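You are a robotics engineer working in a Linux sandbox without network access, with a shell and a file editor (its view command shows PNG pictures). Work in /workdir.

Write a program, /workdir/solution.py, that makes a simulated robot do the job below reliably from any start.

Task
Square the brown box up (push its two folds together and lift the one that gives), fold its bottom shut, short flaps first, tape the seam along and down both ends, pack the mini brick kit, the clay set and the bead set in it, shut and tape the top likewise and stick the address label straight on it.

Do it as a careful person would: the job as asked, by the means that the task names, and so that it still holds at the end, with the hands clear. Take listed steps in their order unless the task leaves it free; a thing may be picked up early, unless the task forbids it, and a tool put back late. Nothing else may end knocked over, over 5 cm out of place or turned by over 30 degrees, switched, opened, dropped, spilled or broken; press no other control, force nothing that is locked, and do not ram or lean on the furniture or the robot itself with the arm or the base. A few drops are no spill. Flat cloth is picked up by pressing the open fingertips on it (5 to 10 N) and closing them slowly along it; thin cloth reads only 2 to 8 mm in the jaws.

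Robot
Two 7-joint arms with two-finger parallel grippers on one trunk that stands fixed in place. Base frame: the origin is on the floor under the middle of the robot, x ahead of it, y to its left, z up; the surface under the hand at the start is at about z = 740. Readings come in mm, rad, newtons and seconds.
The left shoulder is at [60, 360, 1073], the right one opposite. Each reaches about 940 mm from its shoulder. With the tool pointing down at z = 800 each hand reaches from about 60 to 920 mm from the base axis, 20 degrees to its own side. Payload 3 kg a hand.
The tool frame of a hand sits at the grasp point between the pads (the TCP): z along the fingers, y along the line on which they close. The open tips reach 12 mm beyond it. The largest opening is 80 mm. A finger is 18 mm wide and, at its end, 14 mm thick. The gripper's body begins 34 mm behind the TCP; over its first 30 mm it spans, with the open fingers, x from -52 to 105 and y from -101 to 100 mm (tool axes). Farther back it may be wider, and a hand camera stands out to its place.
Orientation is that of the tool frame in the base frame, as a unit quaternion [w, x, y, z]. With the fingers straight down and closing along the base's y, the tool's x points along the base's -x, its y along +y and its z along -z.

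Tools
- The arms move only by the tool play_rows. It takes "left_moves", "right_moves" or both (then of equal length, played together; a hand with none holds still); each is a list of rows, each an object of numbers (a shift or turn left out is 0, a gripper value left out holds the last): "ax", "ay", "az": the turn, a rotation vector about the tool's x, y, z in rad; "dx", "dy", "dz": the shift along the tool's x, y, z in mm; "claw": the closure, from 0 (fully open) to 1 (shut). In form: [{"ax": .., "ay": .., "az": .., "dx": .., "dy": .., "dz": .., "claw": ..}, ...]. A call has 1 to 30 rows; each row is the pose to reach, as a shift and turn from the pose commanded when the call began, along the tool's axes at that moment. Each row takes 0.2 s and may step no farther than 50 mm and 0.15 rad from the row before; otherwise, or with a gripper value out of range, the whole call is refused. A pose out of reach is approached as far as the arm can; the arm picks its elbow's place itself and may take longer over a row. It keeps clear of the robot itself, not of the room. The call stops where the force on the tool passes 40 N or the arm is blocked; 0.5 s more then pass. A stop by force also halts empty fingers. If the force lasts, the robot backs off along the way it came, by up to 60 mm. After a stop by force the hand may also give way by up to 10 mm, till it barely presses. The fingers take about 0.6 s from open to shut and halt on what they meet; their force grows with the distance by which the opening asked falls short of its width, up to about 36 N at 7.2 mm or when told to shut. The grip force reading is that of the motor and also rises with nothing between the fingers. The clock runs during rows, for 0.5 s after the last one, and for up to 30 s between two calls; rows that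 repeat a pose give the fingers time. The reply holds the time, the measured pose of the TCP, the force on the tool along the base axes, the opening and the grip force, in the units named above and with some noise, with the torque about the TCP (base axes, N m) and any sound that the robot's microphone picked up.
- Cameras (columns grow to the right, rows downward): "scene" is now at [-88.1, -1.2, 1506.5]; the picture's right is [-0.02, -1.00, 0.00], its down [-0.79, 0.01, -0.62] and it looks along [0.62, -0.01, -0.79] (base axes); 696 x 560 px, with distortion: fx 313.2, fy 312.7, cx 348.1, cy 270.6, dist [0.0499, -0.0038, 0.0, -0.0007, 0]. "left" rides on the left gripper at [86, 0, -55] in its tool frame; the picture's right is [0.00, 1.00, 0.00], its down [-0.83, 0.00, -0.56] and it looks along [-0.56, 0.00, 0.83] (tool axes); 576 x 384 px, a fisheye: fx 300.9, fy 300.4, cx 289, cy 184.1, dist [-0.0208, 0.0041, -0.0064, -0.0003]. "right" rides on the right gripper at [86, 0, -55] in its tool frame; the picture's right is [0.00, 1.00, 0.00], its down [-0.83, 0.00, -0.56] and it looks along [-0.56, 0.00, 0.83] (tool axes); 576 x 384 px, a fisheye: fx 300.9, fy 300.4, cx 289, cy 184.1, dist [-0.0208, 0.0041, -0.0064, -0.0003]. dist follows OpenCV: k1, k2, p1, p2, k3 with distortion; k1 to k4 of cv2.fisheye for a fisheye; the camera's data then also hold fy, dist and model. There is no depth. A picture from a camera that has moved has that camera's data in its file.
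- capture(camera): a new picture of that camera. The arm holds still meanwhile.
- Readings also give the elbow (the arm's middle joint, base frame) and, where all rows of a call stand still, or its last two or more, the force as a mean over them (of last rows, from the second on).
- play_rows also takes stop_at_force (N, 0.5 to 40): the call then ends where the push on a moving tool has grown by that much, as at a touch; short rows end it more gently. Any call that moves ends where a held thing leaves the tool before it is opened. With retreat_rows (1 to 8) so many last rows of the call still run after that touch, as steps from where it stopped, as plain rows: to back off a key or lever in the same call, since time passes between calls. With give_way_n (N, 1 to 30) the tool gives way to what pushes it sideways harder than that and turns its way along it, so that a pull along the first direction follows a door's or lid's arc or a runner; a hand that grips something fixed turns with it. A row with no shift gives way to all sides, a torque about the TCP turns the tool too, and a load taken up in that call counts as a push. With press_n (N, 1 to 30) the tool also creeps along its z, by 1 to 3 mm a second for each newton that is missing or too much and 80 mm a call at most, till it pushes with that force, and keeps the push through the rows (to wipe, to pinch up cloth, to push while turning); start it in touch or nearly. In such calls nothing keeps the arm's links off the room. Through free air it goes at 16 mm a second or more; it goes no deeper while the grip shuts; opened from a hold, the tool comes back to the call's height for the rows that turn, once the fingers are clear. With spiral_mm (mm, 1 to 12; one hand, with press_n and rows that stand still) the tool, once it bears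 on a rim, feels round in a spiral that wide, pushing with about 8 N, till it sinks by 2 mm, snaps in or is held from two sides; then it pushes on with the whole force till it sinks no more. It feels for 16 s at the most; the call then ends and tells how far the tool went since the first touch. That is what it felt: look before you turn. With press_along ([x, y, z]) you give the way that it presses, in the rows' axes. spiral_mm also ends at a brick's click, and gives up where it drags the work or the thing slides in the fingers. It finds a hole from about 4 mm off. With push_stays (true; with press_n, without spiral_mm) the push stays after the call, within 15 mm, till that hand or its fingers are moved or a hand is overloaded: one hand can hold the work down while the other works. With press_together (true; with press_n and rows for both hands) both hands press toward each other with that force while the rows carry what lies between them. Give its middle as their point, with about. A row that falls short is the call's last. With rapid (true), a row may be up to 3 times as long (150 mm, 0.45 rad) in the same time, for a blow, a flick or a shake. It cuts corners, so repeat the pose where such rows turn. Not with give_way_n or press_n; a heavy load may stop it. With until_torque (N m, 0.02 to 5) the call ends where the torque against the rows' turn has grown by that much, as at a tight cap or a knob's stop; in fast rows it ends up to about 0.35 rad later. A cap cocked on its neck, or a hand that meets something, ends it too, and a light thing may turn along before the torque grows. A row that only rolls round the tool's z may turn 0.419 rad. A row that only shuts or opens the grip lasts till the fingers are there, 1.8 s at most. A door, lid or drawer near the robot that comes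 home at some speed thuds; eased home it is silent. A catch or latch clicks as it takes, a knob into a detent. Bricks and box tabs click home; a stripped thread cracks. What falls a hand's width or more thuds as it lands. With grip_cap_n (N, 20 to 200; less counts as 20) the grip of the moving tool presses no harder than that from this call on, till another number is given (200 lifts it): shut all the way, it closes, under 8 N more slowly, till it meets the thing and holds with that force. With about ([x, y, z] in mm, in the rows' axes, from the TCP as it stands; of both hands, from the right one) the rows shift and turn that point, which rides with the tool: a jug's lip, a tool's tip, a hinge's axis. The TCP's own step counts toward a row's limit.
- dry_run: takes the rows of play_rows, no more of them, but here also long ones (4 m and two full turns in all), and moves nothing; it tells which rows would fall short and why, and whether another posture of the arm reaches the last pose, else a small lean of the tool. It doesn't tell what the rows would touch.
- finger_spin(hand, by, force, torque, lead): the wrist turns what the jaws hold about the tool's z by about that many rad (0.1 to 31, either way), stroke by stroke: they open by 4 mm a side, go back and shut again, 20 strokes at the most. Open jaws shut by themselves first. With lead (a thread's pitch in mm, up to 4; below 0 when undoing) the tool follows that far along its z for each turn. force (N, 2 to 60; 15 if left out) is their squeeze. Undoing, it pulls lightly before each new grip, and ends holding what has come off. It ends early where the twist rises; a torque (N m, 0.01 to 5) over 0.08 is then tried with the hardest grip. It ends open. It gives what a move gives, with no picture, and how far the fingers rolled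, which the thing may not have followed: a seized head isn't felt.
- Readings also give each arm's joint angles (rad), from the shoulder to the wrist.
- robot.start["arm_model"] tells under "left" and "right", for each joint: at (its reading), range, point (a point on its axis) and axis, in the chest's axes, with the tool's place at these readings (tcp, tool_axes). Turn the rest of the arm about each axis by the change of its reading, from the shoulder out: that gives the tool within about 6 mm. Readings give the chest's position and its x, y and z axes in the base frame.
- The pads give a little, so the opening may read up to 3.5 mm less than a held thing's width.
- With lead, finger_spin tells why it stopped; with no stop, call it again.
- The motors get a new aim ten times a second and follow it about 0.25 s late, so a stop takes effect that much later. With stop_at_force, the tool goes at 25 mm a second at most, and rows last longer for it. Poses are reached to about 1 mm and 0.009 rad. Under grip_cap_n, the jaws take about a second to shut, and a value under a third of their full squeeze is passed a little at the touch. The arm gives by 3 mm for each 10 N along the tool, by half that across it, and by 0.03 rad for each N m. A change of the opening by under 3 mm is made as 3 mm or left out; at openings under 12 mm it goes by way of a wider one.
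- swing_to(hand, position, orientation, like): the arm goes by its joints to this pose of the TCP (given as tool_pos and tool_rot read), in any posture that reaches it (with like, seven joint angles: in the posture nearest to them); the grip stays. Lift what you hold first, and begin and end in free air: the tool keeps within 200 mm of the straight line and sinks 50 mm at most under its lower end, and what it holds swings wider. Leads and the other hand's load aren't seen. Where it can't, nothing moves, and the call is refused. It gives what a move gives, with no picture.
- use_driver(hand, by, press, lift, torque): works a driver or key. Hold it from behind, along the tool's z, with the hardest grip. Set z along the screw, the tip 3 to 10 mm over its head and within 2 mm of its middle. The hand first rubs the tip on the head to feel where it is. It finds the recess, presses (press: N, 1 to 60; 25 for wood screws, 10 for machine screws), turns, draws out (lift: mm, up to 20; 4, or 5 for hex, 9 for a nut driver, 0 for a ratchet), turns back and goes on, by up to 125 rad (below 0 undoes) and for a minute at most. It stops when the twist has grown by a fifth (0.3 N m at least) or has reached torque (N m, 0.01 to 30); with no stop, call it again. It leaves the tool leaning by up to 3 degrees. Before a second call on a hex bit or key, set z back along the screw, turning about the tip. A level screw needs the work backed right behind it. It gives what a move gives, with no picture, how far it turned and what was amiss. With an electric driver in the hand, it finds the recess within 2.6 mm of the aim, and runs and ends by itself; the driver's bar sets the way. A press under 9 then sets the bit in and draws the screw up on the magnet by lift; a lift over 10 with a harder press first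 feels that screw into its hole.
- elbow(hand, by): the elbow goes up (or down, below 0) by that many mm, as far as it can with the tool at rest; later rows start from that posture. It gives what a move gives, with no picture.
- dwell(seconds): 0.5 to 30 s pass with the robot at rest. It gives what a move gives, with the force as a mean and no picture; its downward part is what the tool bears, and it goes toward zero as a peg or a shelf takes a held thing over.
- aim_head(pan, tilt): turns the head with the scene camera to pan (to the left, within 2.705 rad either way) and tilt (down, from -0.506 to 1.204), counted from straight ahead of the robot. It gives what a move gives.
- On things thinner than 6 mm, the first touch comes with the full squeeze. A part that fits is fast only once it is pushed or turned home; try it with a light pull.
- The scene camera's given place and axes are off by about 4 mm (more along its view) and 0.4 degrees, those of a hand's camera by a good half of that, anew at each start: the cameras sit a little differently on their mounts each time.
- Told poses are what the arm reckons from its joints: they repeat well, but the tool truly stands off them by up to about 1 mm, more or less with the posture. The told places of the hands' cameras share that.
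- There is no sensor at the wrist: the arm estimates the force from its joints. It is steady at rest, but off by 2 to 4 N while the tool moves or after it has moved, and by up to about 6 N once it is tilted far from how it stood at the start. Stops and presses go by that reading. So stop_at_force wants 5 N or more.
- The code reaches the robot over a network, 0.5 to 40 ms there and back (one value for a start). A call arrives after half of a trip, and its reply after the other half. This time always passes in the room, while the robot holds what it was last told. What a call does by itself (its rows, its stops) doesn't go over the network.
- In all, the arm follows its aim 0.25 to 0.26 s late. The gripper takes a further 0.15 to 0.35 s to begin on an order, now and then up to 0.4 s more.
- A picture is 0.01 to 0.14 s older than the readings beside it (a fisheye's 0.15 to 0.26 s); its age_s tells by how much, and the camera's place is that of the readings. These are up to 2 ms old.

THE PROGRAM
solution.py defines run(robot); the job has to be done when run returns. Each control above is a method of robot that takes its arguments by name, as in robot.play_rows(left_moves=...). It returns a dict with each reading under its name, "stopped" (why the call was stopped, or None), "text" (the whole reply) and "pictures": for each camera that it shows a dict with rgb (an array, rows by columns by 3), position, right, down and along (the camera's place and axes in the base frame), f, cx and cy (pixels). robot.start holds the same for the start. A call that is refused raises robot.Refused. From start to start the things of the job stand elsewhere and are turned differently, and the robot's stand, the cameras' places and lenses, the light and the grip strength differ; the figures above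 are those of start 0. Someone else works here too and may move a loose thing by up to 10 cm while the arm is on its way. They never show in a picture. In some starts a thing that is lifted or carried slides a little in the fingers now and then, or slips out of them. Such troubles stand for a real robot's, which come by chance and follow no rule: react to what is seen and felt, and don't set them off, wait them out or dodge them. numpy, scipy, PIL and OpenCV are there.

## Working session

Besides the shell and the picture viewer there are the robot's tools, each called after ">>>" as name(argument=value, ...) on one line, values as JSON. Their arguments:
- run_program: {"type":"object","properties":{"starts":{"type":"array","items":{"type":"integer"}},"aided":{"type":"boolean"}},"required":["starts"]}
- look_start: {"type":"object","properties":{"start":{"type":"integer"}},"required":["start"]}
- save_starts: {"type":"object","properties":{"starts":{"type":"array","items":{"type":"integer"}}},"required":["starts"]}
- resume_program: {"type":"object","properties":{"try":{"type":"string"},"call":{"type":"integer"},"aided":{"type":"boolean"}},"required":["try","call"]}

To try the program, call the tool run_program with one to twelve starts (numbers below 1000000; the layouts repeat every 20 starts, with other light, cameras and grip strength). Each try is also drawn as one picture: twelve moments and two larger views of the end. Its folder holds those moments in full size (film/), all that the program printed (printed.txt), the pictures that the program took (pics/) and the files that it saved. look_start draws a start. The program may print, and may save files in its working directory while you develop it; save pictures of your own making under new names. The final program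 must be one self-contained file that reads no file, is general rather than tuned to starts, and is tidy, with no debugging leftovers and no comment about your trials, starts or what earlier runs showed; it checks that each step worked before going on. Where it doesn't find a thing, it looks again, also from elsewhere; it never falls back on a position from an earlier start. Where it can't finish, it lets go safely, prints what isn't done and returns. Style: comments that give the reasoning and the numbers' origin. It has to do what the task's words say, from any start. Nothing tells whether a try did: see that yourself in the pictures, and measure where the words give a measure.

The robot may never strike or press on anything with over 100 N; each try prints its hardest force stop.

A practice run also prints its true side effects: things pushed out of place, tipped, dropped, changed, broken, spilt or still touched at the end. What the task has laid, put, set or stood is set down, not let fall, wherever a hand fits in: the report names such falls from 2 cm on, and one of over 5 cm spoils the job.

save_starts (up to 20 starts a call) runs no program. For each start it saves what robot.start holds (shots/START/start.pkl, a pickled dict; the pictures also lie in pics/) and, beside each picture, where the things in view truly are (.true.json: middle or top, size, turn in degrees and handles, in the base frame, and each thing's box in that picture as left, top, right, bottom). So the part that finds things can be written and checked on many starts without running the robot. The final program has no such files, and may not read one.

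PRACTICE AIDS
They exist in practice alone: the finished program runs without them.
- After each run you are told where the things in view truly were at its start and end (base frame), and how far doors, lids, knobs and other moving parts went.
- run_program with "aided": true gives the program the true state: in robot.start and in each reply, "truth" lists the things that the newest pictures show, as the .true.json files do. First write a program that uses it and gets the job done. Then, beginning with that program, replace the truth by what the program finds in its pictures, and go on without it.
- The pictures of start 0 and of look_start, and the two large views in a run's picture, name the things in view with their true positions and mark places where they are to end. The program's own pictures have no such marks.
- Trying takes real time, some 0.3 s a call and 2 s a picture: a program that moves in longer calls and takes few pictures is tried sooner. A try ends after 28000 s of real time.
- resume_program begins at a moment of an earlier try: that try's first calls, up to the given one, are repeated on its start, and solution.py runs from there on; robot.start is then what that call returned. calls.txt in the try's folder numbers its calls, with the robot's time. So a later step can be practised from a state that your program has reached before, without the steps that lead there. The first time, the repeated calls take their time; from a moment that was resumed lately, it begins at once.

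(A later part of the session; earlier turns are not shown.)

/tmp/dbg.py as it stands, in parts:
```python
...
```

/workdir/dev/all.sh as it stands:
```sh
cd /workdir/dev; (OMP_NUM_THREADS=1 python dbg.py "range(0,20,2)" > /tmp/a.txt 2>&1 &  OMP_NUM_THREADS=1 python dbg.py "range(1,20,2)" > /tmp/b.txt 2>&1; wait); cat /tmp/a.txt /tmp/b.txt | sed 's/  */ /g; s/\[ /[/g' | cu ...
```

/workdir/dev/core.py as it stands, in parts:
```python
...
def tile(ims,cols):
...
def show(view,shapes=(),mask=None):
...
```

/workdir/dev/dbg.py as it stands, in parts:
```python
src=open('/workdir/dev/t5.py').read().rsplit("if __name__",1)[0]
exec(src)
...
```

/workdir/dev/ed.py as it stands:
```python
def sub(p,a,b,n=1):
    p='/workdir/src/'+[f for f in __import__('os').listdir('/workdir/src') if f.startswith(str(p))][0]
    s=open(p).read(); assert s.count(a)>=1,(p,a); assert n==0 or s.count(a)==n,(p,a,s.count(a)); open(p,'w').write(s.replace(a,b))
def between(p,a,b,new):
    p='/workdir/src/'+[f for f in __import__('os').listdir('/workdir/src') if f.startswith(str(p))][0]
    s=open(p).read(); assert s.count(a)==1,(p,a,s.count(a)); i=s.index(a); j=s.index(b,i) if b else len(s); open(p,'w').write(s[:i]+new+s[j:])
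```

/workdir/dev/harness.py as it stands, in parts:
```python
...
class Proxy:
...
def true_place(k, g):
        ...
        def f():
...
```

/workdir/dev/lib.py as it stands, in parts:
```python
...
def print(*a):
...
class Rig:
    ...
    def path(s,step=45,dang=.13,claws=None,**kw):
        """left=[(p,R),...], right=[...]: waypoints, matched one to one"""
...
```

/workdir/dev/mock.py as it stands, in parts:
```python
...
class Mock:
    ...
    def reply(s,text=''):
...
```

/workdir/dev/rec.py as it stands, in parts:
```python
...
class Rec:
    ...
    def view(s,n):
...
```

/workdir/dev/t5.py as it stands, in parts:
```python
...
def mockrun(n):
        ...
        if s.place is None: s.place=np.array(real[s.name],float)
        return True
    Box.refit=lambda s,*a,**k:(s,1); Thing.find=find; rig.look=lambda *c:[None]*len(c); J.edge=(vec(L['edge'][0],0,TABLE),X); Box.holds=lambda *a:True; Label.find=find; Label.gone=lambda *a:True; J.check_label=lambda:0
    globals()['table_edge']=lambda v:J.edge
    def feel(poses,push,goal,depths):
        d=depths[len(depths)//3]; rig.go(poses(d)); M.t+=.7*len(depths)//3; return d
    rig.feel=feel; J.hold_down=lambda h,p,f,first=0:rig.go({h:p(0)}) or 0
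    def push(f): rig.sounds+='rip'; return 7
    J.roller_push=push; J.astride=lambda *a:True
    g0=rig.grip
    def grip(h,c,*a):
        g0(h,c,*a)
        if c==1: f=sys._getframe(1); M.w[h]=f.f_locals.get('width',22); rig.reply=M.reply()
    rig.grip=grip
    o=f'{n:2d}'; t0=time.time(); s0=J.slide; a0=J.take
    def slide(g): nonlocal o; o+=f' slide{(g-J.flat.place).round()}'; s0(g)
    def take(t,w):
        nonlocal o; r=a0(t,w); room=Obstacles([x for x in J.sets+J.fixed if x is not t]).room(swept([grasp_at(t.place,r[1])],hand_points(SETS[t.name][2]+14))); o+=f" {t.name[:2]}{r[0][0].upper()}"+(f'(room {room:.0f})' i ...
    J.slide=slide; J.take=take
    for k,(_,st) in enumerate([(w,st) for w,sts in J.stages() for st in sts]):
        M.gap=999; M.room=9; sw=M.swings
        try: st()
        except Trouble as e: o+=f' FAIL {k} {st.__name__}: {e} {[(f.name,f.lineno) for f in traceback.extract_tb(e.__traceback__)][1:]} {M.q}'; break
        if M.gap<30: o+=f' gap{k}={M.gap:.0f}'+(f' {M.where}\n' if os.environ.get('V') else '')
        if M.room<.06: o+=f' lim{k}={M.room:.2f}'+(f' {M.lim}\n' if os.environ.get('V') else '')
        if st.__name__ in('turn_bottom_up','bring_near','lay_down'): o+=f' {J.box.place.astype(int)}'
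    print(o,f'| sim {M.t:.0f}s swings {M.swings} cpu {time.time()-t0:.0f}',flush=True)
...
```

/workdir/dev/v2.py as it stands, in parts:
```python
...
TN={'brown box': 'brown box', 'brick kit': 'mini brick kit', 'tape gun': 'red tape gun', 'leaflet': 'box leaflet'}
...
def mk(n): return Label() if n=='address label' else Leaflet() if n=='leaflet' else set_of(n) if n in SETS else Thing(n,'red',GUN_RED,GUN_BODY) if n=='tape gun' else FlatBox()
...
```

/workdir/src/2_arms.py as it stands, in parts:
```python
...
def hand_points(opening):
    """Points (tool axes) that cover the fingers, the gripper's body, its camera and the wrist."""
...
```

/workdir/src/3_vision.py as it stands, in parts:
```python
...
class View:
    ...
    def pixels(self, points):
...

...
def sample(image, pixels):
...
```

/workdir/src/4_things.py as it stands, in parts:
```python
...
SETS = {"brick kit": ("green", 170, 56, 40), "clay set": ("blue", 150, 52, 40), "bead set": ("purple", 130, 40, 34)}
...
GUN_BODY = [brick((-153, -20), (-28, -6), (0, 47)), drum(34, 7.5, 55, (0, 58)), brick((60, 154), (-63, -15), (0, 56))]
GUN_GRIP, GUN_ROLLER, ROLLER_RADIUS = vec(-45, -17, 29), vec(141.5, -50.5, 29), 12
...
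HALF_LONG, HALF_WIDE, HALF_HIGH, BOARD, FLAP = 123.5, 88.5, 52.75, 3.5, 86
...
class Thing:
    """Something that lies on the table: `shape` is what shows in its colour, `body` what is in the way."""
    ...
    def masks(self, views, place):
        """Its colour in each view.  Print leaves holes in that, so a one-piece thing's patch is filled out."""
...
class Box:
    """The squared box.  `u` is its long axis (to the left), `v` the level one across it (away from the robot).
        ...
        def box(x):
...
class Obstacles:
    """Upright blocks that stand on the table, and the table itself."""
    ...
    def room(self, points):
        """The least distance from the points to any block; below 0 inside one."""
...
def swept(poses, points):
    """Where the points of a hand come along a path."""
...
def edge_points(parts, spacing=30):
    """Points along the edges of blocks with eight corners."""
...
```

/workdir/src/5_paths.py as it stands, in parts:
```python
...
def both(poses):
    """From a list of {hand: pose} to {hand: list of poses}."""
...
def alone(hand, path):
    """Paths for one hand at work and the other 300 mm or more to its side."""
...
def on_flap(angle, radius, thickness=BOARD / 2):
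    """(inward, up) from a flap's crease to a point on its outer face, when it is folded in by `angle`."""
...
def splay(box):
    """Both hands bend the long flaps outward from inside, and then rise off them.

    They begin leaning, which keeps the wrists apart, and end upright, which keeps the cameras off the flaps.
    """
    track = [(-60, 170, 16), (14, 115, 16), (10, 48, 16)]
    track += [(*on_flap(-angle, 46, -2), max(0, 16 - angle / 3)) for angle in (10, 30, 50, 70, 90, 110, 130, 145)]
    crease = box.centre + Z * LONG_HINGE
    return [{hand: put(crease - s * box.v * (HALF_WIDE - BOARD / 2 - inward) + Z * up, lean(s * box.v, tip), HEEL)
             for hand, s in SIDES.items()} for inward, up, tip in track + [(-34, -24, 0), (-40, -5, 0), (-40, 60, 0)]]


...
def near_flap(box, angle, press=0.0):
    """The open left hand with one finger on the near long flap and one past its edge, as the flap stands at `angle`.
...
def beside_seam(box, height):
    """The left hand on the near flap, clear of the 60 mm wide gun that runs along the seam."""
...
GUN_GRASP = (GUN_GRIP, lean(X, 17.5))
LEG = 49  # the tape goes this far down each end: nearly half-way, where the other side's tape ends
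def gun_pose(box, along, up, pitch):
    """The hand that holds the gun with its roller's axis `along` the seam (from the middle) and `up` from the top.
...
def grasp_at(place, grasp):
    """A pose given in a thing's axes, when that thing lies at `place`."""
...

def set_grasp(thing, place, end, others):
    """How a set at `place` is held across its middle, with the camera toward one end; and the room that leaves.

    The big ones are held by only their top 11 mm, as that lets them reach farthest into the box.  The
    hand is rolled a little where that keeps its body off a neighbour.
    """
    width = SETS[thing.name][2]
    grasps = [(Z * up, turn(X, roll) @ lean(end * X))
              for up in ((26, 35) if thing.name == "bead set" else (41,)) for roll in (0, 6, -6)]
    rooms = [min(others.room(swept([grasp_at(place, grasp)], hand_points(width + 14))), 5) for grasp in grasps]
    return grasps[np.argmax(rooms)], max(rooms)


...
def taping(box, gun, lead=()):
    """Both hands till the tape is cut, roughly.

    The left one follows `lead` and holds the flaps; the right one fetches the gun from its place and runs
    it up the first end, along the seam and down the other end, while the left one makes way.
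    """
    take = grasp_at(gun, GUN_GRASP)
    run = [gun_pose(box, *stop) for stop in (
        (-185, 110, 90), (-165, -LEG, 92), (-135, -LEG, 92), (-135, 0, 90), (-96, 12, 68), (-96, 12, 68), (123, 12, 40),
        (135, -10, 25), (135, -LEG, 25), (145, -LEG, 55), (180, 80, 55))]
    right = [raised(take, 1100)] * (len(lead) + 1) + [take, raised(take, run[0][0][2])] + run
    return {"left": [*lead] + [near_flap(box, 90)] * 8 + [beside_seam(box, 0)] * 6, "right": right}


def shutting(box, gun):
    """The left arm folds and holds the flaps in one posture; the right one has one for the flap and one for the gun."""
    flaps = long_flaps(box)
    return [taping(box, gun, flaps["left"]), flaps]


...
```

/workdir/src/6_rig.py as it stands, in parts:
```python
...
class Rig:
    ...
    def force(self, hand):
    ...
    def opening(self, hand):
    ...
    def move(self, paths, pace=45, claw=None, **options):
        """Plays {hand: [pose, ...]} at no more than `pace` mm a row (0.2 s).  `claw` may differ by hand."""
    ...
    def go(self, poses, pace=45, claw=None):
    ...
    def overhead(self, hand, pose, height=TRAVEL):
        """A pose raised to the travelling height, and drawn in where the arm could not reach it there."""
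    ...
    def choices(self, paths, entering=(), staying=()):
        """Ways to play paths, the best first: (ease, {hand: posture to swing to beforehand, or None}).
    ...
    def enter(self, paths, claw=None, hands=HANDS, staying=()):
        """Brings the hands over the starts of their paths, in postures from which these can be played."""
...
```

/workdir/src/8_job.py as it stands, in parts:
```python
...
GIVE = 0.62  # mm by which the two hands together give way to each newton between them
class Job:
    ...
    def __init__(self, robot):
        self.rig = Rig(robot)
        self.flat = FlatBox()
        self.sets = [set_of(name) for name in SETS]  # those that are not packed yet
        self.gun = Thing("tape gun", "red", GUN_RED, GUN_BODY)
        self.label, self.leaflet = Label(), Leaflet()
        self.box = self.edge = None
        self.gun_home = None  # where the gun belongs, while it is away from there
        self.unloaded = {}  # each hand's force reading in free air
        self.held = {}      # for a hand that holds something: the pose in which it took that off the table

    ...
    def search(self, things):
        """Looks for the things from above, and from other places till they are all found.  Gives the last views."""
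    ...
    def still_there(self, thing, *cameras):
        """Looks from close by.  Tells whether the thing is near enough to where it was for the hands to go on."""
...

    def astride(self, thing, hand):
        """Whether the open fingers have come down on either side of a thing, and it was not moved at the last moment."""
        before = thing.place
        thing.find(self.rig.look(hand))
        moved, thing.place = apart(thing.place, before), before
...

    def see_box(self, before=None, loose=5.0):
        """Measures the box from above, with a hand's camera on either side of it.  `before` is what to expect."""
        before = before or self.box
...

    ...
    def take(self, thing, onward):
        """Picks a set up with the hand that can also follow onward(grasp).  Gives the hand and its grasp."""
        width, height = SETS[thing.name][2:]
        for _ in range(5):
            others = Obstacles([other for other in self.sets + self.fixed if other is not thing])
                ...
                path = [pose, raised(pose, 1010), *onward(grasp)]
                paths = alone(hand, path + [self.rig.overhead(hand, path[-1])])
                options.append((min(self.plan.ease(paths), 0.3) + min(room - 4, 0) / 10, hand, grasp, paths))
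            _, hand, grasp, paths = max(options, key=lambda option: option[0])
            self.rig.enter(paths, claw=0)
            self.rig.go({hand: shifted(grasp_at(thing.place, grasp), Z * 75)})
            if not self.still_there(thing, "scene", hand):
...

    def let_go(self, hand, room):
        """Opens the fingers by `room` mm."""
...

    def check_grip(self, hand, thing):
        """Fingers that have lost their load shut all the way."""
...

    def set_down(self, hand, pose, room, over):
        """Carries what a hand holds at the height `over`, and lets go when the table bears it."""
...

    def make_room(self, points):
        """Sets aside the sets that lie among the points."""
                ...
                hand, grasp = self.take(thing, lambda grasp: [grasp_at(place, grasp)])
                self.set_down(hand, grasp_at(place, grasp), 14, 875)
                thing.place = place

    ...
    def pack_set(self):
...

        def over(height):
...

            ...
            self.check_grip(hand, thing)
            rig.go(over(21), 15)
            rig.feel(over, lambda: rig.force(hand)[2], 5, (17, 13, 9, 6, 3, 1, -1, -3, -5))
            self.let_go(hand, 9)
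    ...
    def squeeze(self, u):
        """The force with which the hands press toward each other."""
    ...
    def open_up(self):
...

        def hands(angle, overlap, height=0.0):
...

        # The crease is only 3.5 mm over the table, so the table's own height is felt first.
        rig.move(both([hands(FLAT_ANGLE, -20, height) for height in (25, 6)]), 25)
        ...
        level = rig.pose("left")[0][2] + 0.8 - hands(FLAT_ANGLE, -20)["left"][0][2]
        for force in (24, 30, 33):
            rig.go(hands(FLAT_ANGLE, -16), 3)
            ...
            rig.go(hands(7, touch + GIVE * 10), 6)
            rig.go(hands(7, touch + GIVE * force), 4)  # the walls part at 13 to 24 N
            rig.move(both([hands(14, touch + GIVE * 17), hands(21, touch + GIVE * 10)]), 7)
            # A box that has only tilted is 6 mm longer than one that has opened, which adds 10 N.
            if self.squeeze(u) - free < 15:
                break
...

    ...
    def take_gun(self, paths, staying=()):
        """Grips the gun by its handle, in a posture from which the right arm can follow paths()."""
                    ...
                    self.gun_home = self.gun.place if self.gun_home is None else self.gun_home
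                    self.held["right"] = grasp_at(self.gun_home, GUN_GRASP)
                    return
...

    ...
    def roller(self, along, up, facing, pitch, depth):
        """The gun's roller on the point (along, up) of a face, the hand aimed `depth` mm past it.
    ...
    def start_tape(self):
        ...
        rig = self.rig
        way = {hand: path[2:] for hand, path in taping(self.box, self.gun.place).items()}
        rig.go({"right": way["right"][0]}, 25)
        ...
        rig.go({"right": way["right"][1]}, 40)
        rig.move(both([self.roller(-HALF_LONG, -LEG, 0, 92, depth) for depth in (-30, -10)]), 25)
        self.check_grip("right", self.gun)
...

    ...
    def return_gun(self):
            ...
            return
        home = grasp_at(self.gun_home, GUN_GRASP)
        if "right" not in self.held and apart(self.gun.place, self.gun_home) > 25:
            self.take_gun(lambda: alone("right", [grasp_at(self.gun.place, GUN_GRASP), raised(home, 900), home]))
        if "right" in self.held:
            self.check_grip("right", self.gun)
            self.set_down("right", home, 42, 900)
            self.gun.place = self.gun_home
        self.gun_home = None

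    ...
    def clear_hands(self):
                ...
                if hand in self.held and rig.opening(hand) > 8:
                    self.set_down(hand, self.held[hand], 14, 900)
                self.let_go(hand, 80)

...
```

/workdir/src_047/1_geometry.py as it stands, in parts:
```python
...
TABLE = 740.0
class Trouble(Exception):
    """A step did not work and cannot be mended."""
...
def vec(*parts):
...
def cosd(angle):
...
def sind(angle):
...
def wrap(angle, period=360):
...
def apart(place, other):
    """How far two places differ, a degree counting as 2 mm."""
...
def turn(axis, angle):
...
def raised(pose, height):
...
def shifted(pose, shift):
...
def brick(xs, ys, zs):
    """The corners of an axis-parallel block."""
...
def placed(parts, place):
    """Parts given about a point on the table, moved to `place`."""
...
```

```bash
cd /workdir; head -12 dev/v2.py; cat > dev/v6.py <<'E'
exec(open('/workdir/dev/v2.py').read().split("for run in")[0])
ims=[]
for run in sorted(os.path.basename(d) for d in glob.glob('/workdir/runs/04[6-8]*')):
    r=Rec(run); o=run
    for rec in r.R:
        if rec[0]=='find' and rec[1] in SETS and len(rec[3])==1:
            t=mk(rec[1]); t.place=rec[2]; v=r.view(rec[3][0]); L,W,H=SETS[rec[1]][1:]
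            spots=placed([np.array([(x,y,H) for x in np.linspace(-L/2+12,L/2-12,15) for y in (-W/2+10,0,W/2-10)])],t.place)[0]
            px=v.pixels(spots)[None]; seen=sample(v.valid,px)[0]>.9; m=t.masks([v],t.place)[0]; on=sample(m,px)[0]>.5
            k=TN.get(rec[1],rec[1]); e=true_place(k,rec[4][k])-t.place; e[2]=wrap(e[2],180)
            o+=f' | {rec[1][:4]} {on[seen].sum()}/{seen.sum()} e{apart(e,e*0):.0f}'
            if on[seen].mean()<.95 or len(ims)<3: ims.append(show(v,[placed(t.shape,t.place)],m)[60:500,140:700])
    print(o)
cv2.imwrite('/workdir/m.png',tile(ims[:9],3))
E
OMP_NUM_THREADS=1 python dev/v6.py
```

```text
exec(open('/workdir/dev/rec.py').read())
TN={'brown box': 'brown box', 'brick kit': 'mini brick kit', 'tape gun': 'red tape gun', 'leaflet': 'box leaflet'}
exec(H[H.index('def true_place'):H.index('RECORD =')])
def mk(n): return Label() if n=='address label' else Leaflet() if n=='leaflet' else set_of(n) if n in SETS else Thing(n,'red',GUN_RED,GUN_BODY) if n=='tape gun' else FlatBox()
for run in sys.argv[2:]:
    r=Rec(run); seen=set(); print('==',run)
    for a in r.R:
        if a[0]=='refit' and 'b' in sys.argv[1] and tuple(a[2]) not in seen:
            seen.add(tuple(a[2])); box=thaw(a[1]); t=true_box(a[5])
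            if t is None: continue
            vs=[r.view(n) for n in a[2]]; b,m=box.refit(vs,*a[3],**a[4])[:2]; e=b.place-t; e[2]=wrap(e[2],180); e0=box.place-t; e0[2]=wrap(e0[2],180)
            print(a[2][0],box.tilt,'prior',e0,'err',e,round(m,2),'skew %.1f'%b.skew,[int(v.eye[2]) for v in vs])
046_start22
046_start24
046_start27
046_start38
047_start27
047_start29 | bric 37/37 e2 | clay 39/40 e2 | bead 44/44 e1
047_start35 | bric 36/37 e1 | clay 45/45 e2 | clay 45/45 e2 | clay 42/43 e2 | bead 41/41 e2
047_start38
048_start20 | bric 37/37 e0 | clay 38/38 e1 | bead 33/34 e1
048_start21 | bric 37/37 e2 | clay 38/38 e6 | bead 32/36 e2
048_start23 | bric 36/37 e5 | clay 39/40 e4 | bead 34/34 e4
048_start26 | bric 37/37 e2 | bead 36/36 e3 | bric 37/37 e2 | clay 39/40 e3 | bead 36/36 e2
048_start28 | bric 36/37 e4 | bric 36/37 e4 | clay 39/39 e3 | bead 34/34 e5
048_start30 | bric 33/37 e58 | clay 38/38 e3 | bead 34/35 e2
048_start34 | bric 29/37 e5 | clay 39/40 e2 | bead 44/44 e2 | bead 44/44 e1 | bead 26/34 e2
048_start58
```

View /workdir/m.png

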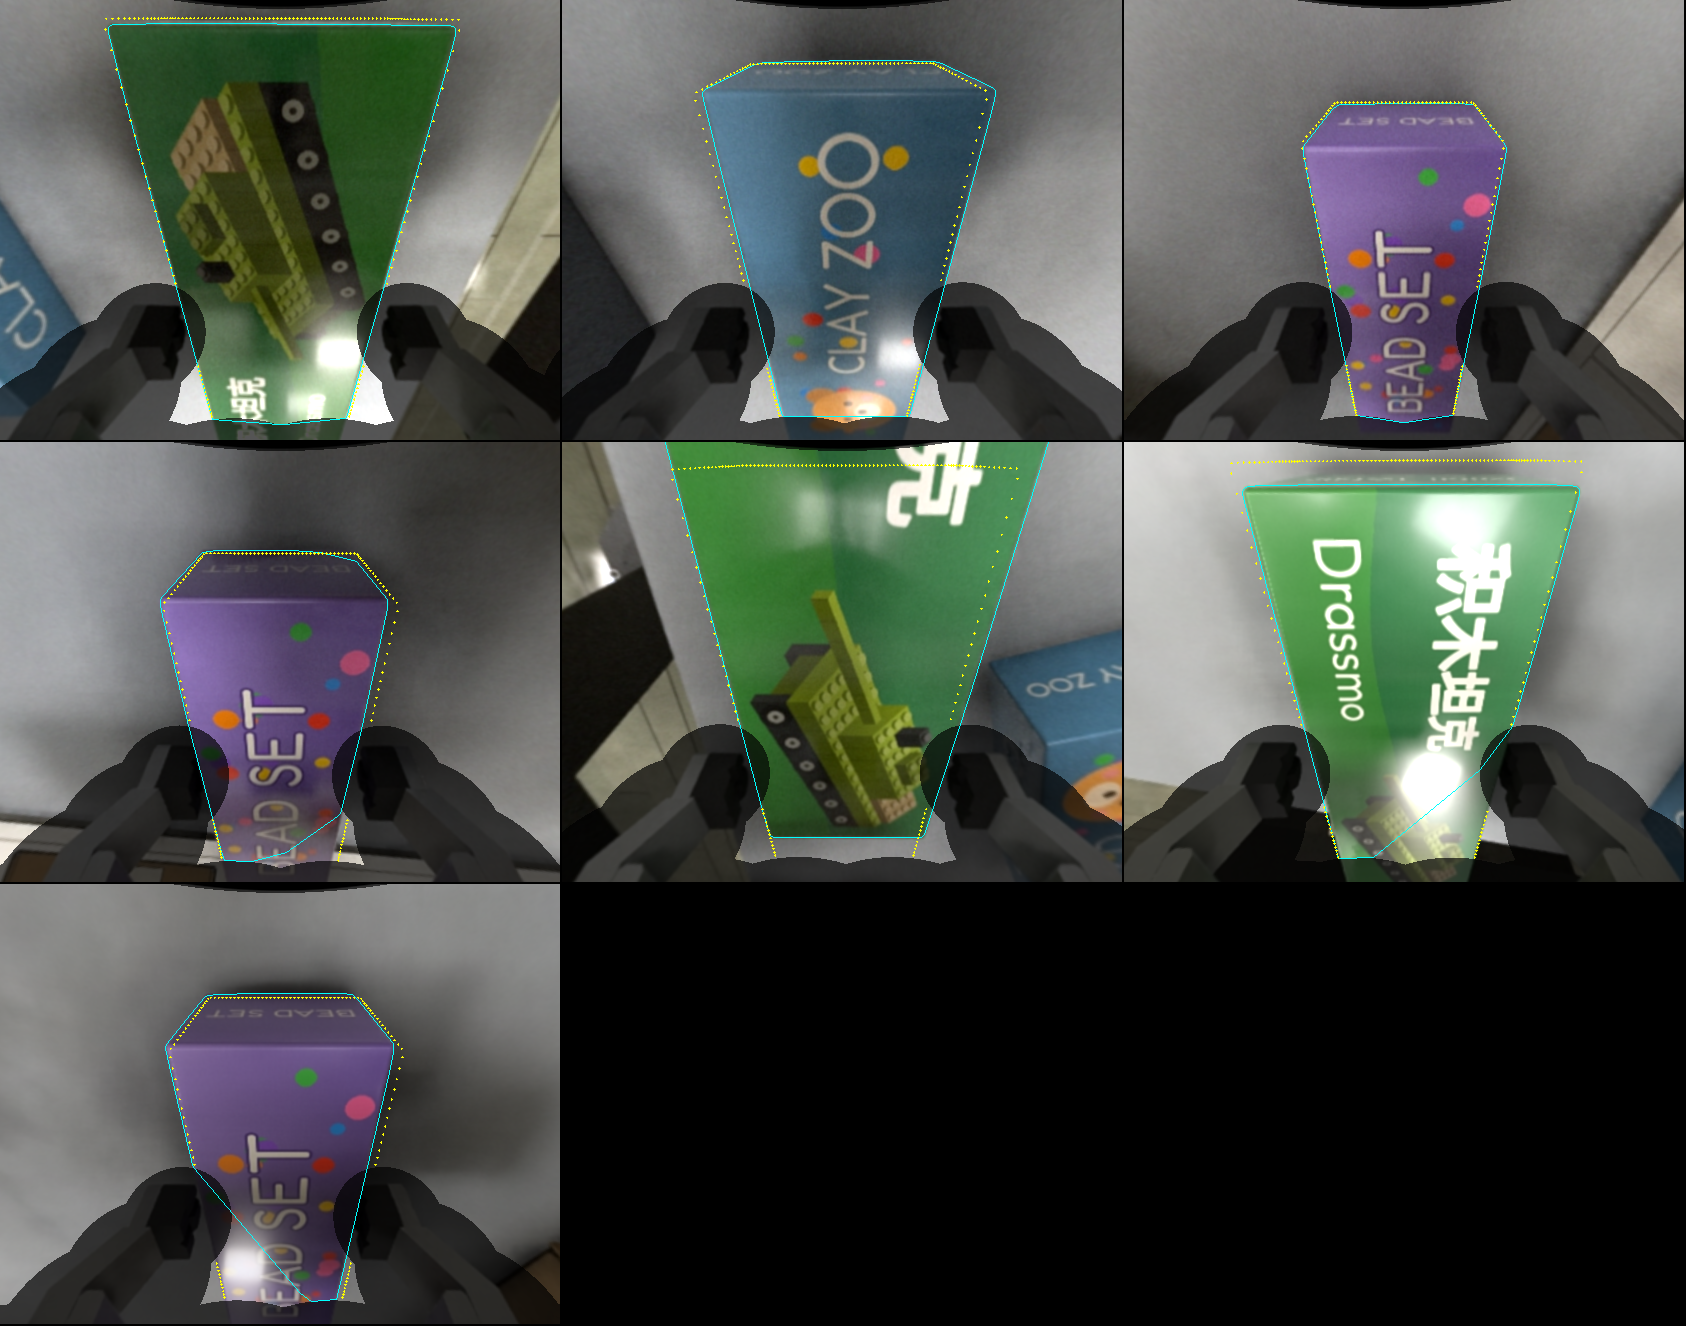

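```bash
cd /workdir; grep -h MOVED runs/0*/log.txt /dev/null | wc -l; grep MOVED runs/0*/log.txt | sed 's/^runs.//; s/.log.txt://; s/  */ /g; s/\.0//g' | cut -c1-150 | tail -60
```

```text
19
047_start29 MOVED clay set [458, -162, 783] -> [459, -163, 767] yaw -111->-111 tilt 0 hand at 22
047_start35 MOVED mini brick kit [400, -164, 783] -> [398, -163, 767] yaw 62->62 tilt 0 hand at 20
047_start38 MOVED brown box [377, -358, 742] -> [315, -422, 742] yaw -70->-74 tilt 0 hand at 413
048_start20 MOVED clay set [456, -166, 783] -> [459, -167, 767] yaw -112->-112 tilt 0 hand at 22
048_start20 MOVED red tape gun [336, -356, 1066] -> [431, -729, 767] yaw 66->72 tilt 176 hand at 288
048_start21 MOVED clay set [476, -167, 783] -> [476, -167, 767] yaw 69->69 tilt 0 hand at 22
048_start23 MOVED clay set [460, -165, 783] -> [461, -166, 767] yaw -112->-112 tilt 0 hand at 22
048_start26 MOVED clay set [445, -164, 783] -> [445, -164, 767] yaw 67->67 tilt 0 hand at 22
048_start28 MOVED brown box [514, -265, 742] -> [360, -147, 876] yaw -62->-112 tilt 90 hand at 419
048_start28 MOVED clay set [455, -160, 784] -> [456, -161, 767] yaw -112->-112 tilt 0 hand at 21
048_start30 MOVED mini brick kit [386, 194, 760] -> [385, 251, 760] yaw -88->-88 tilt 0 hand at 53
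048_start30 MOVED clay set [464, -143, 802] -> [464, -143, 767] yaw -116->-116 tilt 0 hand at 23
048_start30 MOVED bead set [433, -128, 825] -> [423, -145, 810] yaw -26->-13 tilt 25 hand at 99
048_start34 MOVED brown box [567, -47, 801] -> [546, -26, 742] yaw -64->-65 tilt 0 hand at 297
048_start34 MOVED mini brick kit [393, -139, 782] -> [391, -139, 767] yaw -112->-112 tilt 0 hand at 21
048_start34 MOVED clay set [452, -157, 783] -> [453, -157, 767] yaw -112->-112 tilt 0 hand at 22
048_start34 MOVED bead set [729, 140, 787] -> [736, 146, 757] yaw -4->3 tilt 0 hand at 232
048_start34 MOVED bead set [735, 150, 787] -> [614, 61, 757] yaw 3->-5 tilt 0 hand at 305
048_start58 MOVED brown box [395, -357, 742] -> [315, -141, 876] yaw -69->-114 tilt 90 hand at 402
```

```bash
cd /workdir; cp -r src src_048; PYTHONPATH=dev python - <<'E'
from ed import *
# ---- gun way
sub(5,'''def set_grasp(thing''','''def gun_way(box, place):
    """The hand that holds the gun, from its place on the table till it hangs beside the box.

    Held level, the gun's weight has a lever of 80 mm in the fingers, which is too much for a weak grip.
    So it is tipped up while its front end stays just over the table, and is carried hanging.  The hand
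    draws back meanwhile, to stay in reach.
    """
    take = grasp_at(place, GUN_GRASP)
    ahead, back = 154 - GUN_GRIP[0], np.clip(take[0][0] - 400, 0, 160)
    tipped = [(vec(GUN_GRIP[0] - back * pitch / 70, GUN_GRIP[1], 16 + ahead * sind(pitch) + GUN_GRIP[2] * cosd(pitch)),
               turn(Y, pitch) @ GUN_GRASP[1]) for pitch in (0, 22, 45, 70)]
    return [take] + [grasp_at(place, pose) for pose in tipped] + [gun_pose(box, 200, 110, 70)]


def set_grasp(thing''')
between(5,'''    take = grasp_at(gun, GUN_GRASP)
    run =''','''def shutting''','''    fetch = gun_way(box, gun)
    run = [gun_pose(box, *stop) for stop in (
        (-185, 110, 90), (-165, -LEG, 92), (-135, -LEG, 92), (-135, 0, 90), (-96, 12, 68), (-96, 12, 68), (123, 12, 40),
        (135, -10, 25), (135, -LEG, 25), (145, -LEG, 55), (180, 80, 55))]
    return {"left": [*lead] + [near_flap(box, 90)] * (len(fetch) + 6) + [beside_seam(box, 0)] * 6,
            "right": [raised(fetch[0], 1100)] * (len(lead) + 1) + fetch + run}


''')
sub(5,'''track = [(-60, 170, 16), (14, 115, 16), (10, 48, 16)]
    track += [(*on_flap(-angle, 46, -2), max(0, 16 - angle / 3)) for angle in (10, 30, 50, 70, 90, 110, 130, 145)]''',
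'''track = [(-60, 170, 16), (14, 115, 16), (13, 56, 16)]
    track += [(*on_flap(-angle, np.interp(angle, (10, 60), (54, 46)), -2), max(0, 16 - angle / 3))
              for angle in (10, 30, 50, 70, 90, 110, 130, 145)]''')
# ---- job
sub(8,'''for a hand that holds something: the pose in which it took that off the table''','''for a hand that holds something: the way back to that thing's place''')
between(8,'''    def astride(''','''    def see_box''','')
between(8,'''            self.rig.enter(paths, claw=0)
            self.rig.go({hand: shifted(grasp_at(thing.place, grasp), Z * 75)})''','''    def let_go''','''            rig.enter(paths, claw=1 - (width + 14) / 80)
            with contextlib.suppress(Stopped):
                if not self.close_in(thing, hand, grasp):
                    continue
                pose = grasp_at(thing.place, grasp)
                rig.move({hand: [raised(pose, TABLE + 56), pose]}, stop_at_force=12)
                rig.grip(hand, 1)
                rig.go({hand: shifted(pose, Z * 30)}, 10)
                if height - 6 < rig.opening(hand) < width + 6:  # after a fall it may lie on its side
                    self.held[hand] = [raised(pose, 900), pose]
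                    return hand, grasp
                if rig.opening(hand) > 8:
                    rig.go({hand: pose}, 10)
                    self.let_go(hand, 14)
            rig.go({hand: shifted(rig.aim[hand], Z * 75)})
            self.search([thing])
        raise Trouble(f"the {thing.name} could not be picked up")

    def close_in(self, thing, hand, grasp):
        """Comes down on a set, looking till just before the fingers reach it.  Tells whether it stayed in its place.

        The hand stands 25 mm along the set, which brings the set's near end well into its camera's picture.
        """
        for height, cameras, options in ((120, ("scene", hand), {}), (62, (hand,), {"stop_at_force": 12})):
            position, R = raised(grasp_at(thing.place, grasp), TABLE + height)
            self.rig.move({hand: [(position + R[:, 0] * 25, R)]}, **options)
            if not self.still_there(thing, *cameras):
                return False
        return True

''')
sub(8,'''        width, height = SETS[thing.name][2:]
        for _ in range(5):''','''        rig, (width, height) = self.rig, SETS[thing.name][2:]
        for _ in range(5):''')
sub(8,'''paths = alone(hand, path + [self.rig.overhead(hand, path[-1])])''','''paths = alone(hand, path + [rig.overhead(hand, path[-1])])''')
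between(8,'''    def set_down(''','''    def make_room''','''    def set_down(self, hand, way, room):
        """Carries what a hand holds along a way that ends on the table, and lets go when the table bears it."""
        rig, pose = self.rig, way[-1]
        way = way[:-1] + [shifted(pose, Z * 16)]
        level = [raised(rig.aim[hand], way[0][0][2]), raised(way[0], rig.aim[hand][0][2])]
        if rig.choices({hand: level + way}, staying=[hand])[0][0] < 0.03:
            rig.enter({hand: way})
            level = []
        rig.move({hand: level + way[:1]}, 35)
        rig.move({hand: way[1:]}, 20)
        rig.feel(lambda height: {hand: shifted(pose, Z * height)}, lambda: rig.force(hand)[2], 5, (13, 10, 7, 4, 2, 0, -2, -4))
        self.let_go(hand, room)
        rig.go({hand: shifted(pose, Z * 100)}, 30)

''')
sub(8,'''                self.set_down(hand, grasp_at(place, grasp), 14, 875)''','''                self.set_down(hand, [raised(grasp_at(place, grasp), 875), grasp_at(place, grasp)], 14)''')
sub(8,'''            rig.go(over(21), 15)
''','''            rig.move(both([over(21)]), stop_at_force=10)
''')
sub(8,'''self.held["right"] = grasp_at(self.gun_home, GUN_GRASP)''','''self.held["right"] = gun_way(self.box, self.gun_home)[::-1]''')
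sub(8,'''                    self.held["right"] = gun_way(self.box, self.gun_home)[::-1]
                    return''','''                    self.held["right"] = gun_way(self.box, self.gun_home)[::-1]
                    rig.move({"right": gun_way(self.box, self.gun.place)[1:]}, 30)
                    return''')
between(8,'''        way = {hand: path[2:] for hand, path in taping''','''        rig.move(both([self.roller(-HALF_LONG, -LEG, 0, 92, depth)''','''        way = {hand: path[-12:] for hand, path in taping(self.box, self.gun.place).items()}
        rig.enter(way, hands=["right"], staying=["left"])
        rig.move({"right": way["right"][:2]}, 40)
''')
between(8,'''        home = grasp_at(self.gun_home, GUN_GRASP)''','''        self.gun.place = self.gun_home''','''        if "right" not in self.held and apart(self.gun.place, self.gun_home) > 25:
            self.take_gun(lambda: alone("right", gun_way(self.box, self.gun.place) + gun_way(self.box, self.gun_home)[::-1]))
        if "right" in self.held:
            self.check_grip("right", self.gun)
            self.set_down("right", self.held["right"], 42)
''')
sub(8,'''self.set_down(hand, self.held[hand], 14, 900)''','''self.set_down(hand, self.held[hand], 14)''')
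# ---- open_up
sub(8,"for force in (24, 30, 33):","for force in (28, 33, 37):")
sub(8,'''            rig.go(hands(7, touch + GIVE * force), 4)  # the walls part at 13 to 24 N
''','''            shut = span()
            rig.go(hands(7, touch + GIVE * force), 4)  # the walls part at 13 to 24 N
''')
sub(8,'''            # A box that has only tilted is 6 mm longer than one that has opened, which adds 10 N.
            if self.squeeze(u) - free < 15:''','''            if shut - span() > 7.5:  # the hands come 10 mm nearer on a box that opens, 5 mm on one that only tilts''')
sub(8,'''        # The crease is only 3.5 mm over''','''        def span():
            return (rig.pose("left")[0] - rig.pose("right")[0]) @ u

        # The crease is only 3.5 mm over''')
E
grep -n "suppress(Stopped)" -A14 src/8_job.py | sed -n 18,40p; cat dev/mock.py
```

```text
460-                rig.go({"right": shifted(pose, Z * 45)})
461-                rig.move({"right": [pose]}, stop_at_force=12)
462-                rig.grip("right", 1)
463-                if abs(rig.opening("right") - 22) < 4:
464-                    self.gun_home = self.gun.place if self.gun_home is None else self.gun_home
465-                    self.held["right"] = gun_way(self.box, self.gun_home)[::-1]
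466-                    rig.move({"right": gun_way(self.box, self.gun.place)[1:]}, 30)
467-                    return
468-                rig.grip("right", 0.2)
469-        raise Trouble("the tape gun could not be picked up")
470-
471-    def fetch_gun(self):
472-        self.take_gun(lambda: taping(self.box, self.gun.place), ["left"])
473-
exec(open('/workdir/dev/core.py').read())
import time
def layout(n):
    n%=20; T=truths(n); L=pickle.load(open('/workdir/dev/layouts.pkl','rb'))[n]; out={'edge':(L[1][0][0],X.copy())}
    extra={6:{'red tape gun':dict(centre=[429,-596],yaw=10)},15:{'red tape gun':dict(centre=[429,-496],yaw=10)}}
    T.update(extra.get(n,{}))
    for k in('brown box','mini brick kit','clay set','bead set','address label','red tape gun','box leaflet'):
        if k in T: out[k]=true_place(k,T[k])
        else: out[k]=None
    return out
def true_place(k,g):
    c=vec(*g['centre'][:2],g['yaw'])
    if k=='brown box': c[:2]+=85*heading(c[2])[:2]; c[2]+=180
    if k=='box leaflet': c[2]+=90; c[:2]-=92*heading(c[2])[:2]
    if k=='address label': c[2]+=270
    return c
def q2R(q): return Rotation.from_quat([q[1],q[2],q[3],q[0]]).as_matrix()
def stack():
    f=sys._getframe(); st=[]
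    while f:
        if f.f_code.co_filename.endswith(('8_job.py','6_rig.py')) and f.f_code.co_name not in('call','move','go'): st.append(f'{f.f_code.co_name}:{f.f_lineno}')
        f=f.f_back
    return st
class Mock:
    class Refused(Exception): pass
    def __init__(s,n):
        s.start=pickle.load(open(f'/workdir/shots/{n%20}/start.pkl','rb')); s.arms={h:Arm(s.start,h) for h in HANDS}
        s.q={h:np.array([s.start[h+'_joint angles']]) for h in HANDS}; s.cmd={h:(np.array(s.start[h+'_tool_pos']),q2R(s.start[h+'_tool_rot'])) for h in HANDS}
        s.w={h:80. for h in HANDS}; s.t=0; s.calls=0; s.swings=0; s.gap=999; s.room=9
    def reply(s,text=''):
        s.calls+=1; r=dict(stopped=None,text=text,clock=round(s.t,1))
        for h in HANDS:
            p,R,_,_=s.arms[h].forward(s.q[h]); x,y,z,w=Rotation.from_matrix(R[0]).as_quat()
            r.update({h+'_tool_pos':p[0].tolist(),h+'_tool_rot':[w,x,y,z],h+'_ft_force':[0,0,0],h+'_wrist_torque':[0,0,0],h+'_grip_width':s.w[h],h+'_joint angles':s.q[h][0].tolist()})
        return r
    def play_rows(s,**kw):
        rows={h:kw[h+'_moves'] for h in HANDS if h+'_moves' in kw}; base=dict(s.cmd); s.t+=.5
        assert len({len(r) for r in rows.values()})==1
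        for i in range(len(next(iter(rows.values())))):
            s.t+=.2
            for h in rows:
                r=rows[h][i]; p=base[h][0]+base[h][1]@[r['dx'],r['dy'],r['dz']]; R=base[h][1]@Rotation.from_rotvec([r['ax'],r['ay'],r['az']]).as_matrix()
                assert norm(p-s.cmd[h][0])<50 and norm(rotvec(R.T@s.cmd[h][1]))<.15
                s.cmd[h]=(p,R)
                if 'claw' in r: assert 0<=r['claw']<=1; s.w[h]=80*(1-r['claw'])
                for _ in range(5): s.q[h],miss=s.arms[h].approach(s.q[h],(p,R))
                a=s.arms[h]; rm=np.minimum(s.q[h]-a.low,a.high-s.q[h]).min()
                if rm<s.room: s.room=rm; s.lim=f"{stack()} {h} row {i} {p.round()} {s.q[h][0]}"
                if miss[0]>.01: return s.reply(f'{h} out of reach {s.q[h]}')
            (cl,rl),(cr,rr)=(s.arms[h].balls(s.q[h]) for h in HANDS); d=cdist(cl[0],cr[0])-rl[:,None]-rr
            if d.min()<s.gap:
                s.gap=d.min(); f=sys._getframe(); st=[]
                while f: 
                    if f.f_code.co_filename.endswith(('8_job.py',)): st.append(f'{f.f_code.co_name}:{f.f_lineno}')
                    f=f.f_back
                s.where=f"{st} row {i} balls {[int(x) for x in np.unravel_index(d.argmin(),d.shape)]} L{s.cmd['left'][0].round()} {s.q['left'][0]} R{s.cmd['right'][0].round()} {s.q['right'][0]}"
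        return s.reply()
    def swing_to(s,hand,position,orientation,like):
        s.q[hand]=np.array([like]); s.cmd[hand]=(np.array(position),q2R(orientation)); s.t+=3; s.swings+=1
        for _ in range(20): s.q[hand],_m=s.arms[hand].approach(s.q[hand],s.cmd[hand])
        return s.reply()
    def dry_run(s,**k): return dict(text='')
    def dwell(s,seconds): s.t+=seconds; return s.reply()
    def aim_head(s,**k): return s.reply()
```

```bash
cd /workdir; PYTHONPATH=dev python - <<'E'
from ed import *
between(8,'''            with contextlib.suppress(Stopped):
                rig.go({"right": shifted(pose, Z * 45)})''','''    def fetch_gun''','''            try:
                rig.go({"right": shifted(pose, Z * 45)})
                rig.move({"right": [pose]}, stop_at_force=12)
                rig.grip("right", 1)
            except Stopped:
                continue
            if abs(rig.opening("right") - 22) < 4:
                self.gun_home = self.gun.place if self.gun_home is None else self.gun_home
                self.held["right"] = gun_way(self.box, self.gun_home)[::-1]
                rig.move({"right": gun_way(self.box, self.gun.place)[1:]}, 30)
                return
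            rig.grip("right", 0.2)
        raise Trouble("the tape gun could not be picked up")

''')
E
python - <<'E'
s=open('/workdir/dev/t5.py').read()
s=s.replace("J.roller_push=push; J.astride=lambda *a:True","""J.roller_push=push
    f0=J.fetch_gun
    def fetch_gun():
        nonlocal o
        b=J.box; tube=Thing('b',None,[brick((-HALF_LONG,HALF_LONG),(-HALF_WIDE,HALF_WIDE),(0,b.top[2]-TABLE))]); tube.place=b.place
        gp=(np.vstack([edge_points([GUN_BODY[0],GUN_BODY[2]],15),GUN_BODY[1]])-GUN_GRASP[0])@GUN_GRASP[1]
        way=gun_way(b,J.gun.place); pts=swept(way,np.vstack([gp,hand_points(64)]))
        L=near_flap(b,90); lh=L[0]+hand_points(80)@L[1].T
        o+=f' gun[box {Obstacles([tube]).room(pts):.0f} oth {Obstacles(J.sets+[J.label,J.leaflet]).room(pts):.0f} left {cdist(swept([way[-1],gun_pose(b,-185,110,90)],gp),lh).min():.0f}]'
        sw=M.swings; f0(); o+='s'*(M.swings-sw)
    J.fetch_gun=fetch_gun
    for nm in ('start_tape','return_gun'):
        def w(f0=getattr(J,nm),nm=nm):
            nonlocal o
            sw=M.swings; f0(); o+=(' '+nm[:3]+'S')*(M.swings-sw)
        w.__name__=nm; setattr(J,nm,w)""")
s=s.replace("M.w[h]=f.f_locals.get('width',22); rig.reply=M.reply()","M.w[h]=f.f_locals.get('width',22); rig.reply=M.reply()")
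open('/workdir/dev/t5.py','w').write(s)
E
time bash dev/all.sh
```

```text
 0 [440 -180 68] gun[box 100 oth 188 left 3]s [480 -220 90] [430 -150 68] brL clL(room 2) beR gun[box 111 oth 188 left 3]s | sim 606s swings 22 cpu 14
 2 clL slide[-15. 30. 0.] [440 -180 68] gun[box 34 oth 148 left 3]s retS [480 -140 90] [430 -150 68] brR clL beR gun[box 65 oth 183 left 3]s retS | sim 651s swings 32 cpu 16
 4 [470 -180 68] gun[box 95 oth 91 left 3]s [500 -240 90] [470 -120 68] brL gap17=23 clL beR gun[box 111 oth 91 left 3]s | sim 612s swings 25 cpu 13
 6 brR [440 -180 68] gun[box 101 oth 183 left 3]s [460 -200 90] [430 -150 68] brR clR beR gun[box 111 oth 183 left 3]s | sim 639s swings 30 cpu 17
 8 brL slide[-30. 0. 8.] [440 -180 68] gun[box 91 oth 46 left 3]s [480 -180 90] [430 -150 68] brL clL beL gun[box 106 oth 46 left 3]s retS | sim 644s swings 28 cpu 18
10 [440 -180 68] gun[box 91 oth 237 left 3]s retS [480 -180 90] [430 -150 68] brL clL beL(room 3) gun[box 106 oth 237 left 3]s retS | sim 607s swings 25 cpu 15
12 [440 -180 68] gun[box 105 oth 141 left 3]s [460 -220 90] [430 -150 68] brL clL beR gun[box 114 oth 141 left 3]s | sim 612s swings 26 cpu 15
14 [440 -180 68] gun[box 61 oth 135 left 3]s [480 -160 90] [430 -150 68] brL clL beL(room 4) gun[box 92 oth 135 left 3]s retS | sim 607s swings 23 cpu 14
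16 slide[0. -15. 0.] [440 -180 68] gun[box 90 oth 148 left 3]s [460 -180 90] [430 -150 68] brL clL beR gun[box 105 oth 184 left 3]s retS | sim 617s swings 23 cpu 15
18 slide[-30. 15. 16.] [450 -210 68] gap6=20 gun[box 98 oth 232 left 3]s [500 -300 110] [440 -210 61] brR clL beL gun[box 104 oth 232 left 3]s staS | sim 617s swings 24 cpu 38
 1 [440 -180 68] gun[box 93 oth 202 left 3]s [480 -140 90] [430 -150 68] brR clL beR gun[box 107 oth 202 left 3]s | sim 602s swings 23 cpu 13
 3 slide[-15. 0. 0.] [440 -180 68] gun[box 21 oth 158 left 3]s [480 -160 90] [430 -150 68] brR clL beL gun[box 53 oth 158 left 3]s | sim 606s swings 20 cpu 13
 5 slide[0. 30. 0.] [440 -180 68] gun[box 104 oth 96 left 3]s retS [460 -180 90] [430 -150 68] brL clL beL lim19=0.05 gun[box 113 oth 96 left 3]s retS | sim 633s swings 29 cpu 14
 7 [440 -180 68] gun[box 100 oth 177 left 3]s [480 -200 90] [430 -150 68] brR clL beL gun[box 111 oth 177 left 3]s | sim 596s swings 20 cpu 15
 9 slide[0. -15. 8.] clL slide[0. 0. 8.] [440 -180 68] gun[box 72 oth 196 left 3]s retS [480 -180 90] [430 -150 68] brR clL beL gun[box 98 oth 196 left 3]s retS | sim 660s swings 29 cpu 21
11 [440 -180 68] gun[box 96 oth 147 left 3]s [480 -180 90] [430 -150 68] brL clL beR gun[box 108 oth 147 left 3]s | sim 595s swings 20 cpu 16
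13 [440 -180 68] gun[box 83 oth 179 left 3]s retS [480 -180 90] [430 -150 68] brL clL beR gun[box 100 oth 179 left 3]s retS | sim 601s swings 24 cpu 14
15 [440 -180 68] gun[box 83 oth 183 left 3]s [460 -160 90] [430 -150 68] brR clR(room -1) beL gun[box 101 oth 183 left 3]s | sim 607s swings 27 cpu 13
17 slide[-15. -15. 0.] [440 -180 68] gun[box 93 oth 105 left 3]s [480 -180 90] [430 -150 68] brL clL beR gun[box 107 oth 165 left 3]s | sim 623s swings 26 cpu 15
19 [440 -180 68] gun[box 97 oth 147 left 3]s [480 -180 90] [430 -150 68] brL clL beR(room -1) gun[box 109 oth 147 left 3]s | sim 608s swings 22 cpu 14
real	2m54.299s
user	5m7.533s
sys	0m5.889s
```

```bash
cd /workdir/dev; python - <<'E'
exec(open('/workdir/dev/core.py').read())
gp=(np.vstack([edge_points([GUN_BODY[0],GUN_BODY[2]],10),GUN_BODY[1]])-GUN_GRASP[0])@GUN_GRASP[1]
b=Box((440,-180,68),180)
L=near_flap(b,90); lh=L[0]+np.vstack([hand_points(80),edge_points([brick((-25,25),(-101,101),(-37,-105)),brick((25,105),(-16,16),(-50,-80))],10)])@L[1].T
rel=lambda p:(p-b.top)@np.c_[b.u,b.v,Z]
print(rel(lh).max(0),rel(lh).min(0)); r=rel(lh); print([(z,int(r[(r[:,2]>z)][:,1].max())) for z in (0,40,80,100,120,140,160,200)])
tube=Thing('b',None,[brick((-HALF_LONG,HALF_LONG),(-HALF_WIDE,HALF_WIDE),(0,b.top[2]-TABLE))]); tube.place=b.place
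for out,off,up in ((0,0,110),(20,0,110),(25,0,110),(20,20,110),(20,0,90),(25,0,80),(30,0,80)):
    def via(a):
        p,R=gun_pose(b,a,up,90); return p+b.v*off,turn(b.u,-out)@R
    way=[via(200),via(-185),gun_pose(b,-165,-LEG,92)]
    pts=swept(way,gp); print(out,off,up,cdist(pts,lh).min().round(),Obstacles([tube]).room(pts),rel(via(0)[0]+via(0)[1]@GUN_GRASP[1].T@(GUN_ROLLER-GUN_GRIP)))
E
```

```text
[ 74.3  31.4 265.9] [-143.3 -207.3  -10.2]
[(0, 31), (40, 30), (80, 17), (100, -2), (120, -19), (140, -19), (160, -24), (200, -66)]
0 0 110 2.0 28.57137095347997 [  0.   0. 110.]
20 0 110 29.0 28.57137095348 [ -0.   63.8 121.2]
25 0 110 46.0 28.57137095347997 [  0.   78.8 127.5]
20 20 110 47.0 28.57137095348 [  0.   83.8 121.2]
20 0 90 20.0 28.57137095348 [ -0.   63.8 101.2]
25 0 80 30.0 28.57137095347997 [ 0.  78.8 97.5]
30 0 80 44.0 28.571370953480027 [  0.   93.2 105. ]
```

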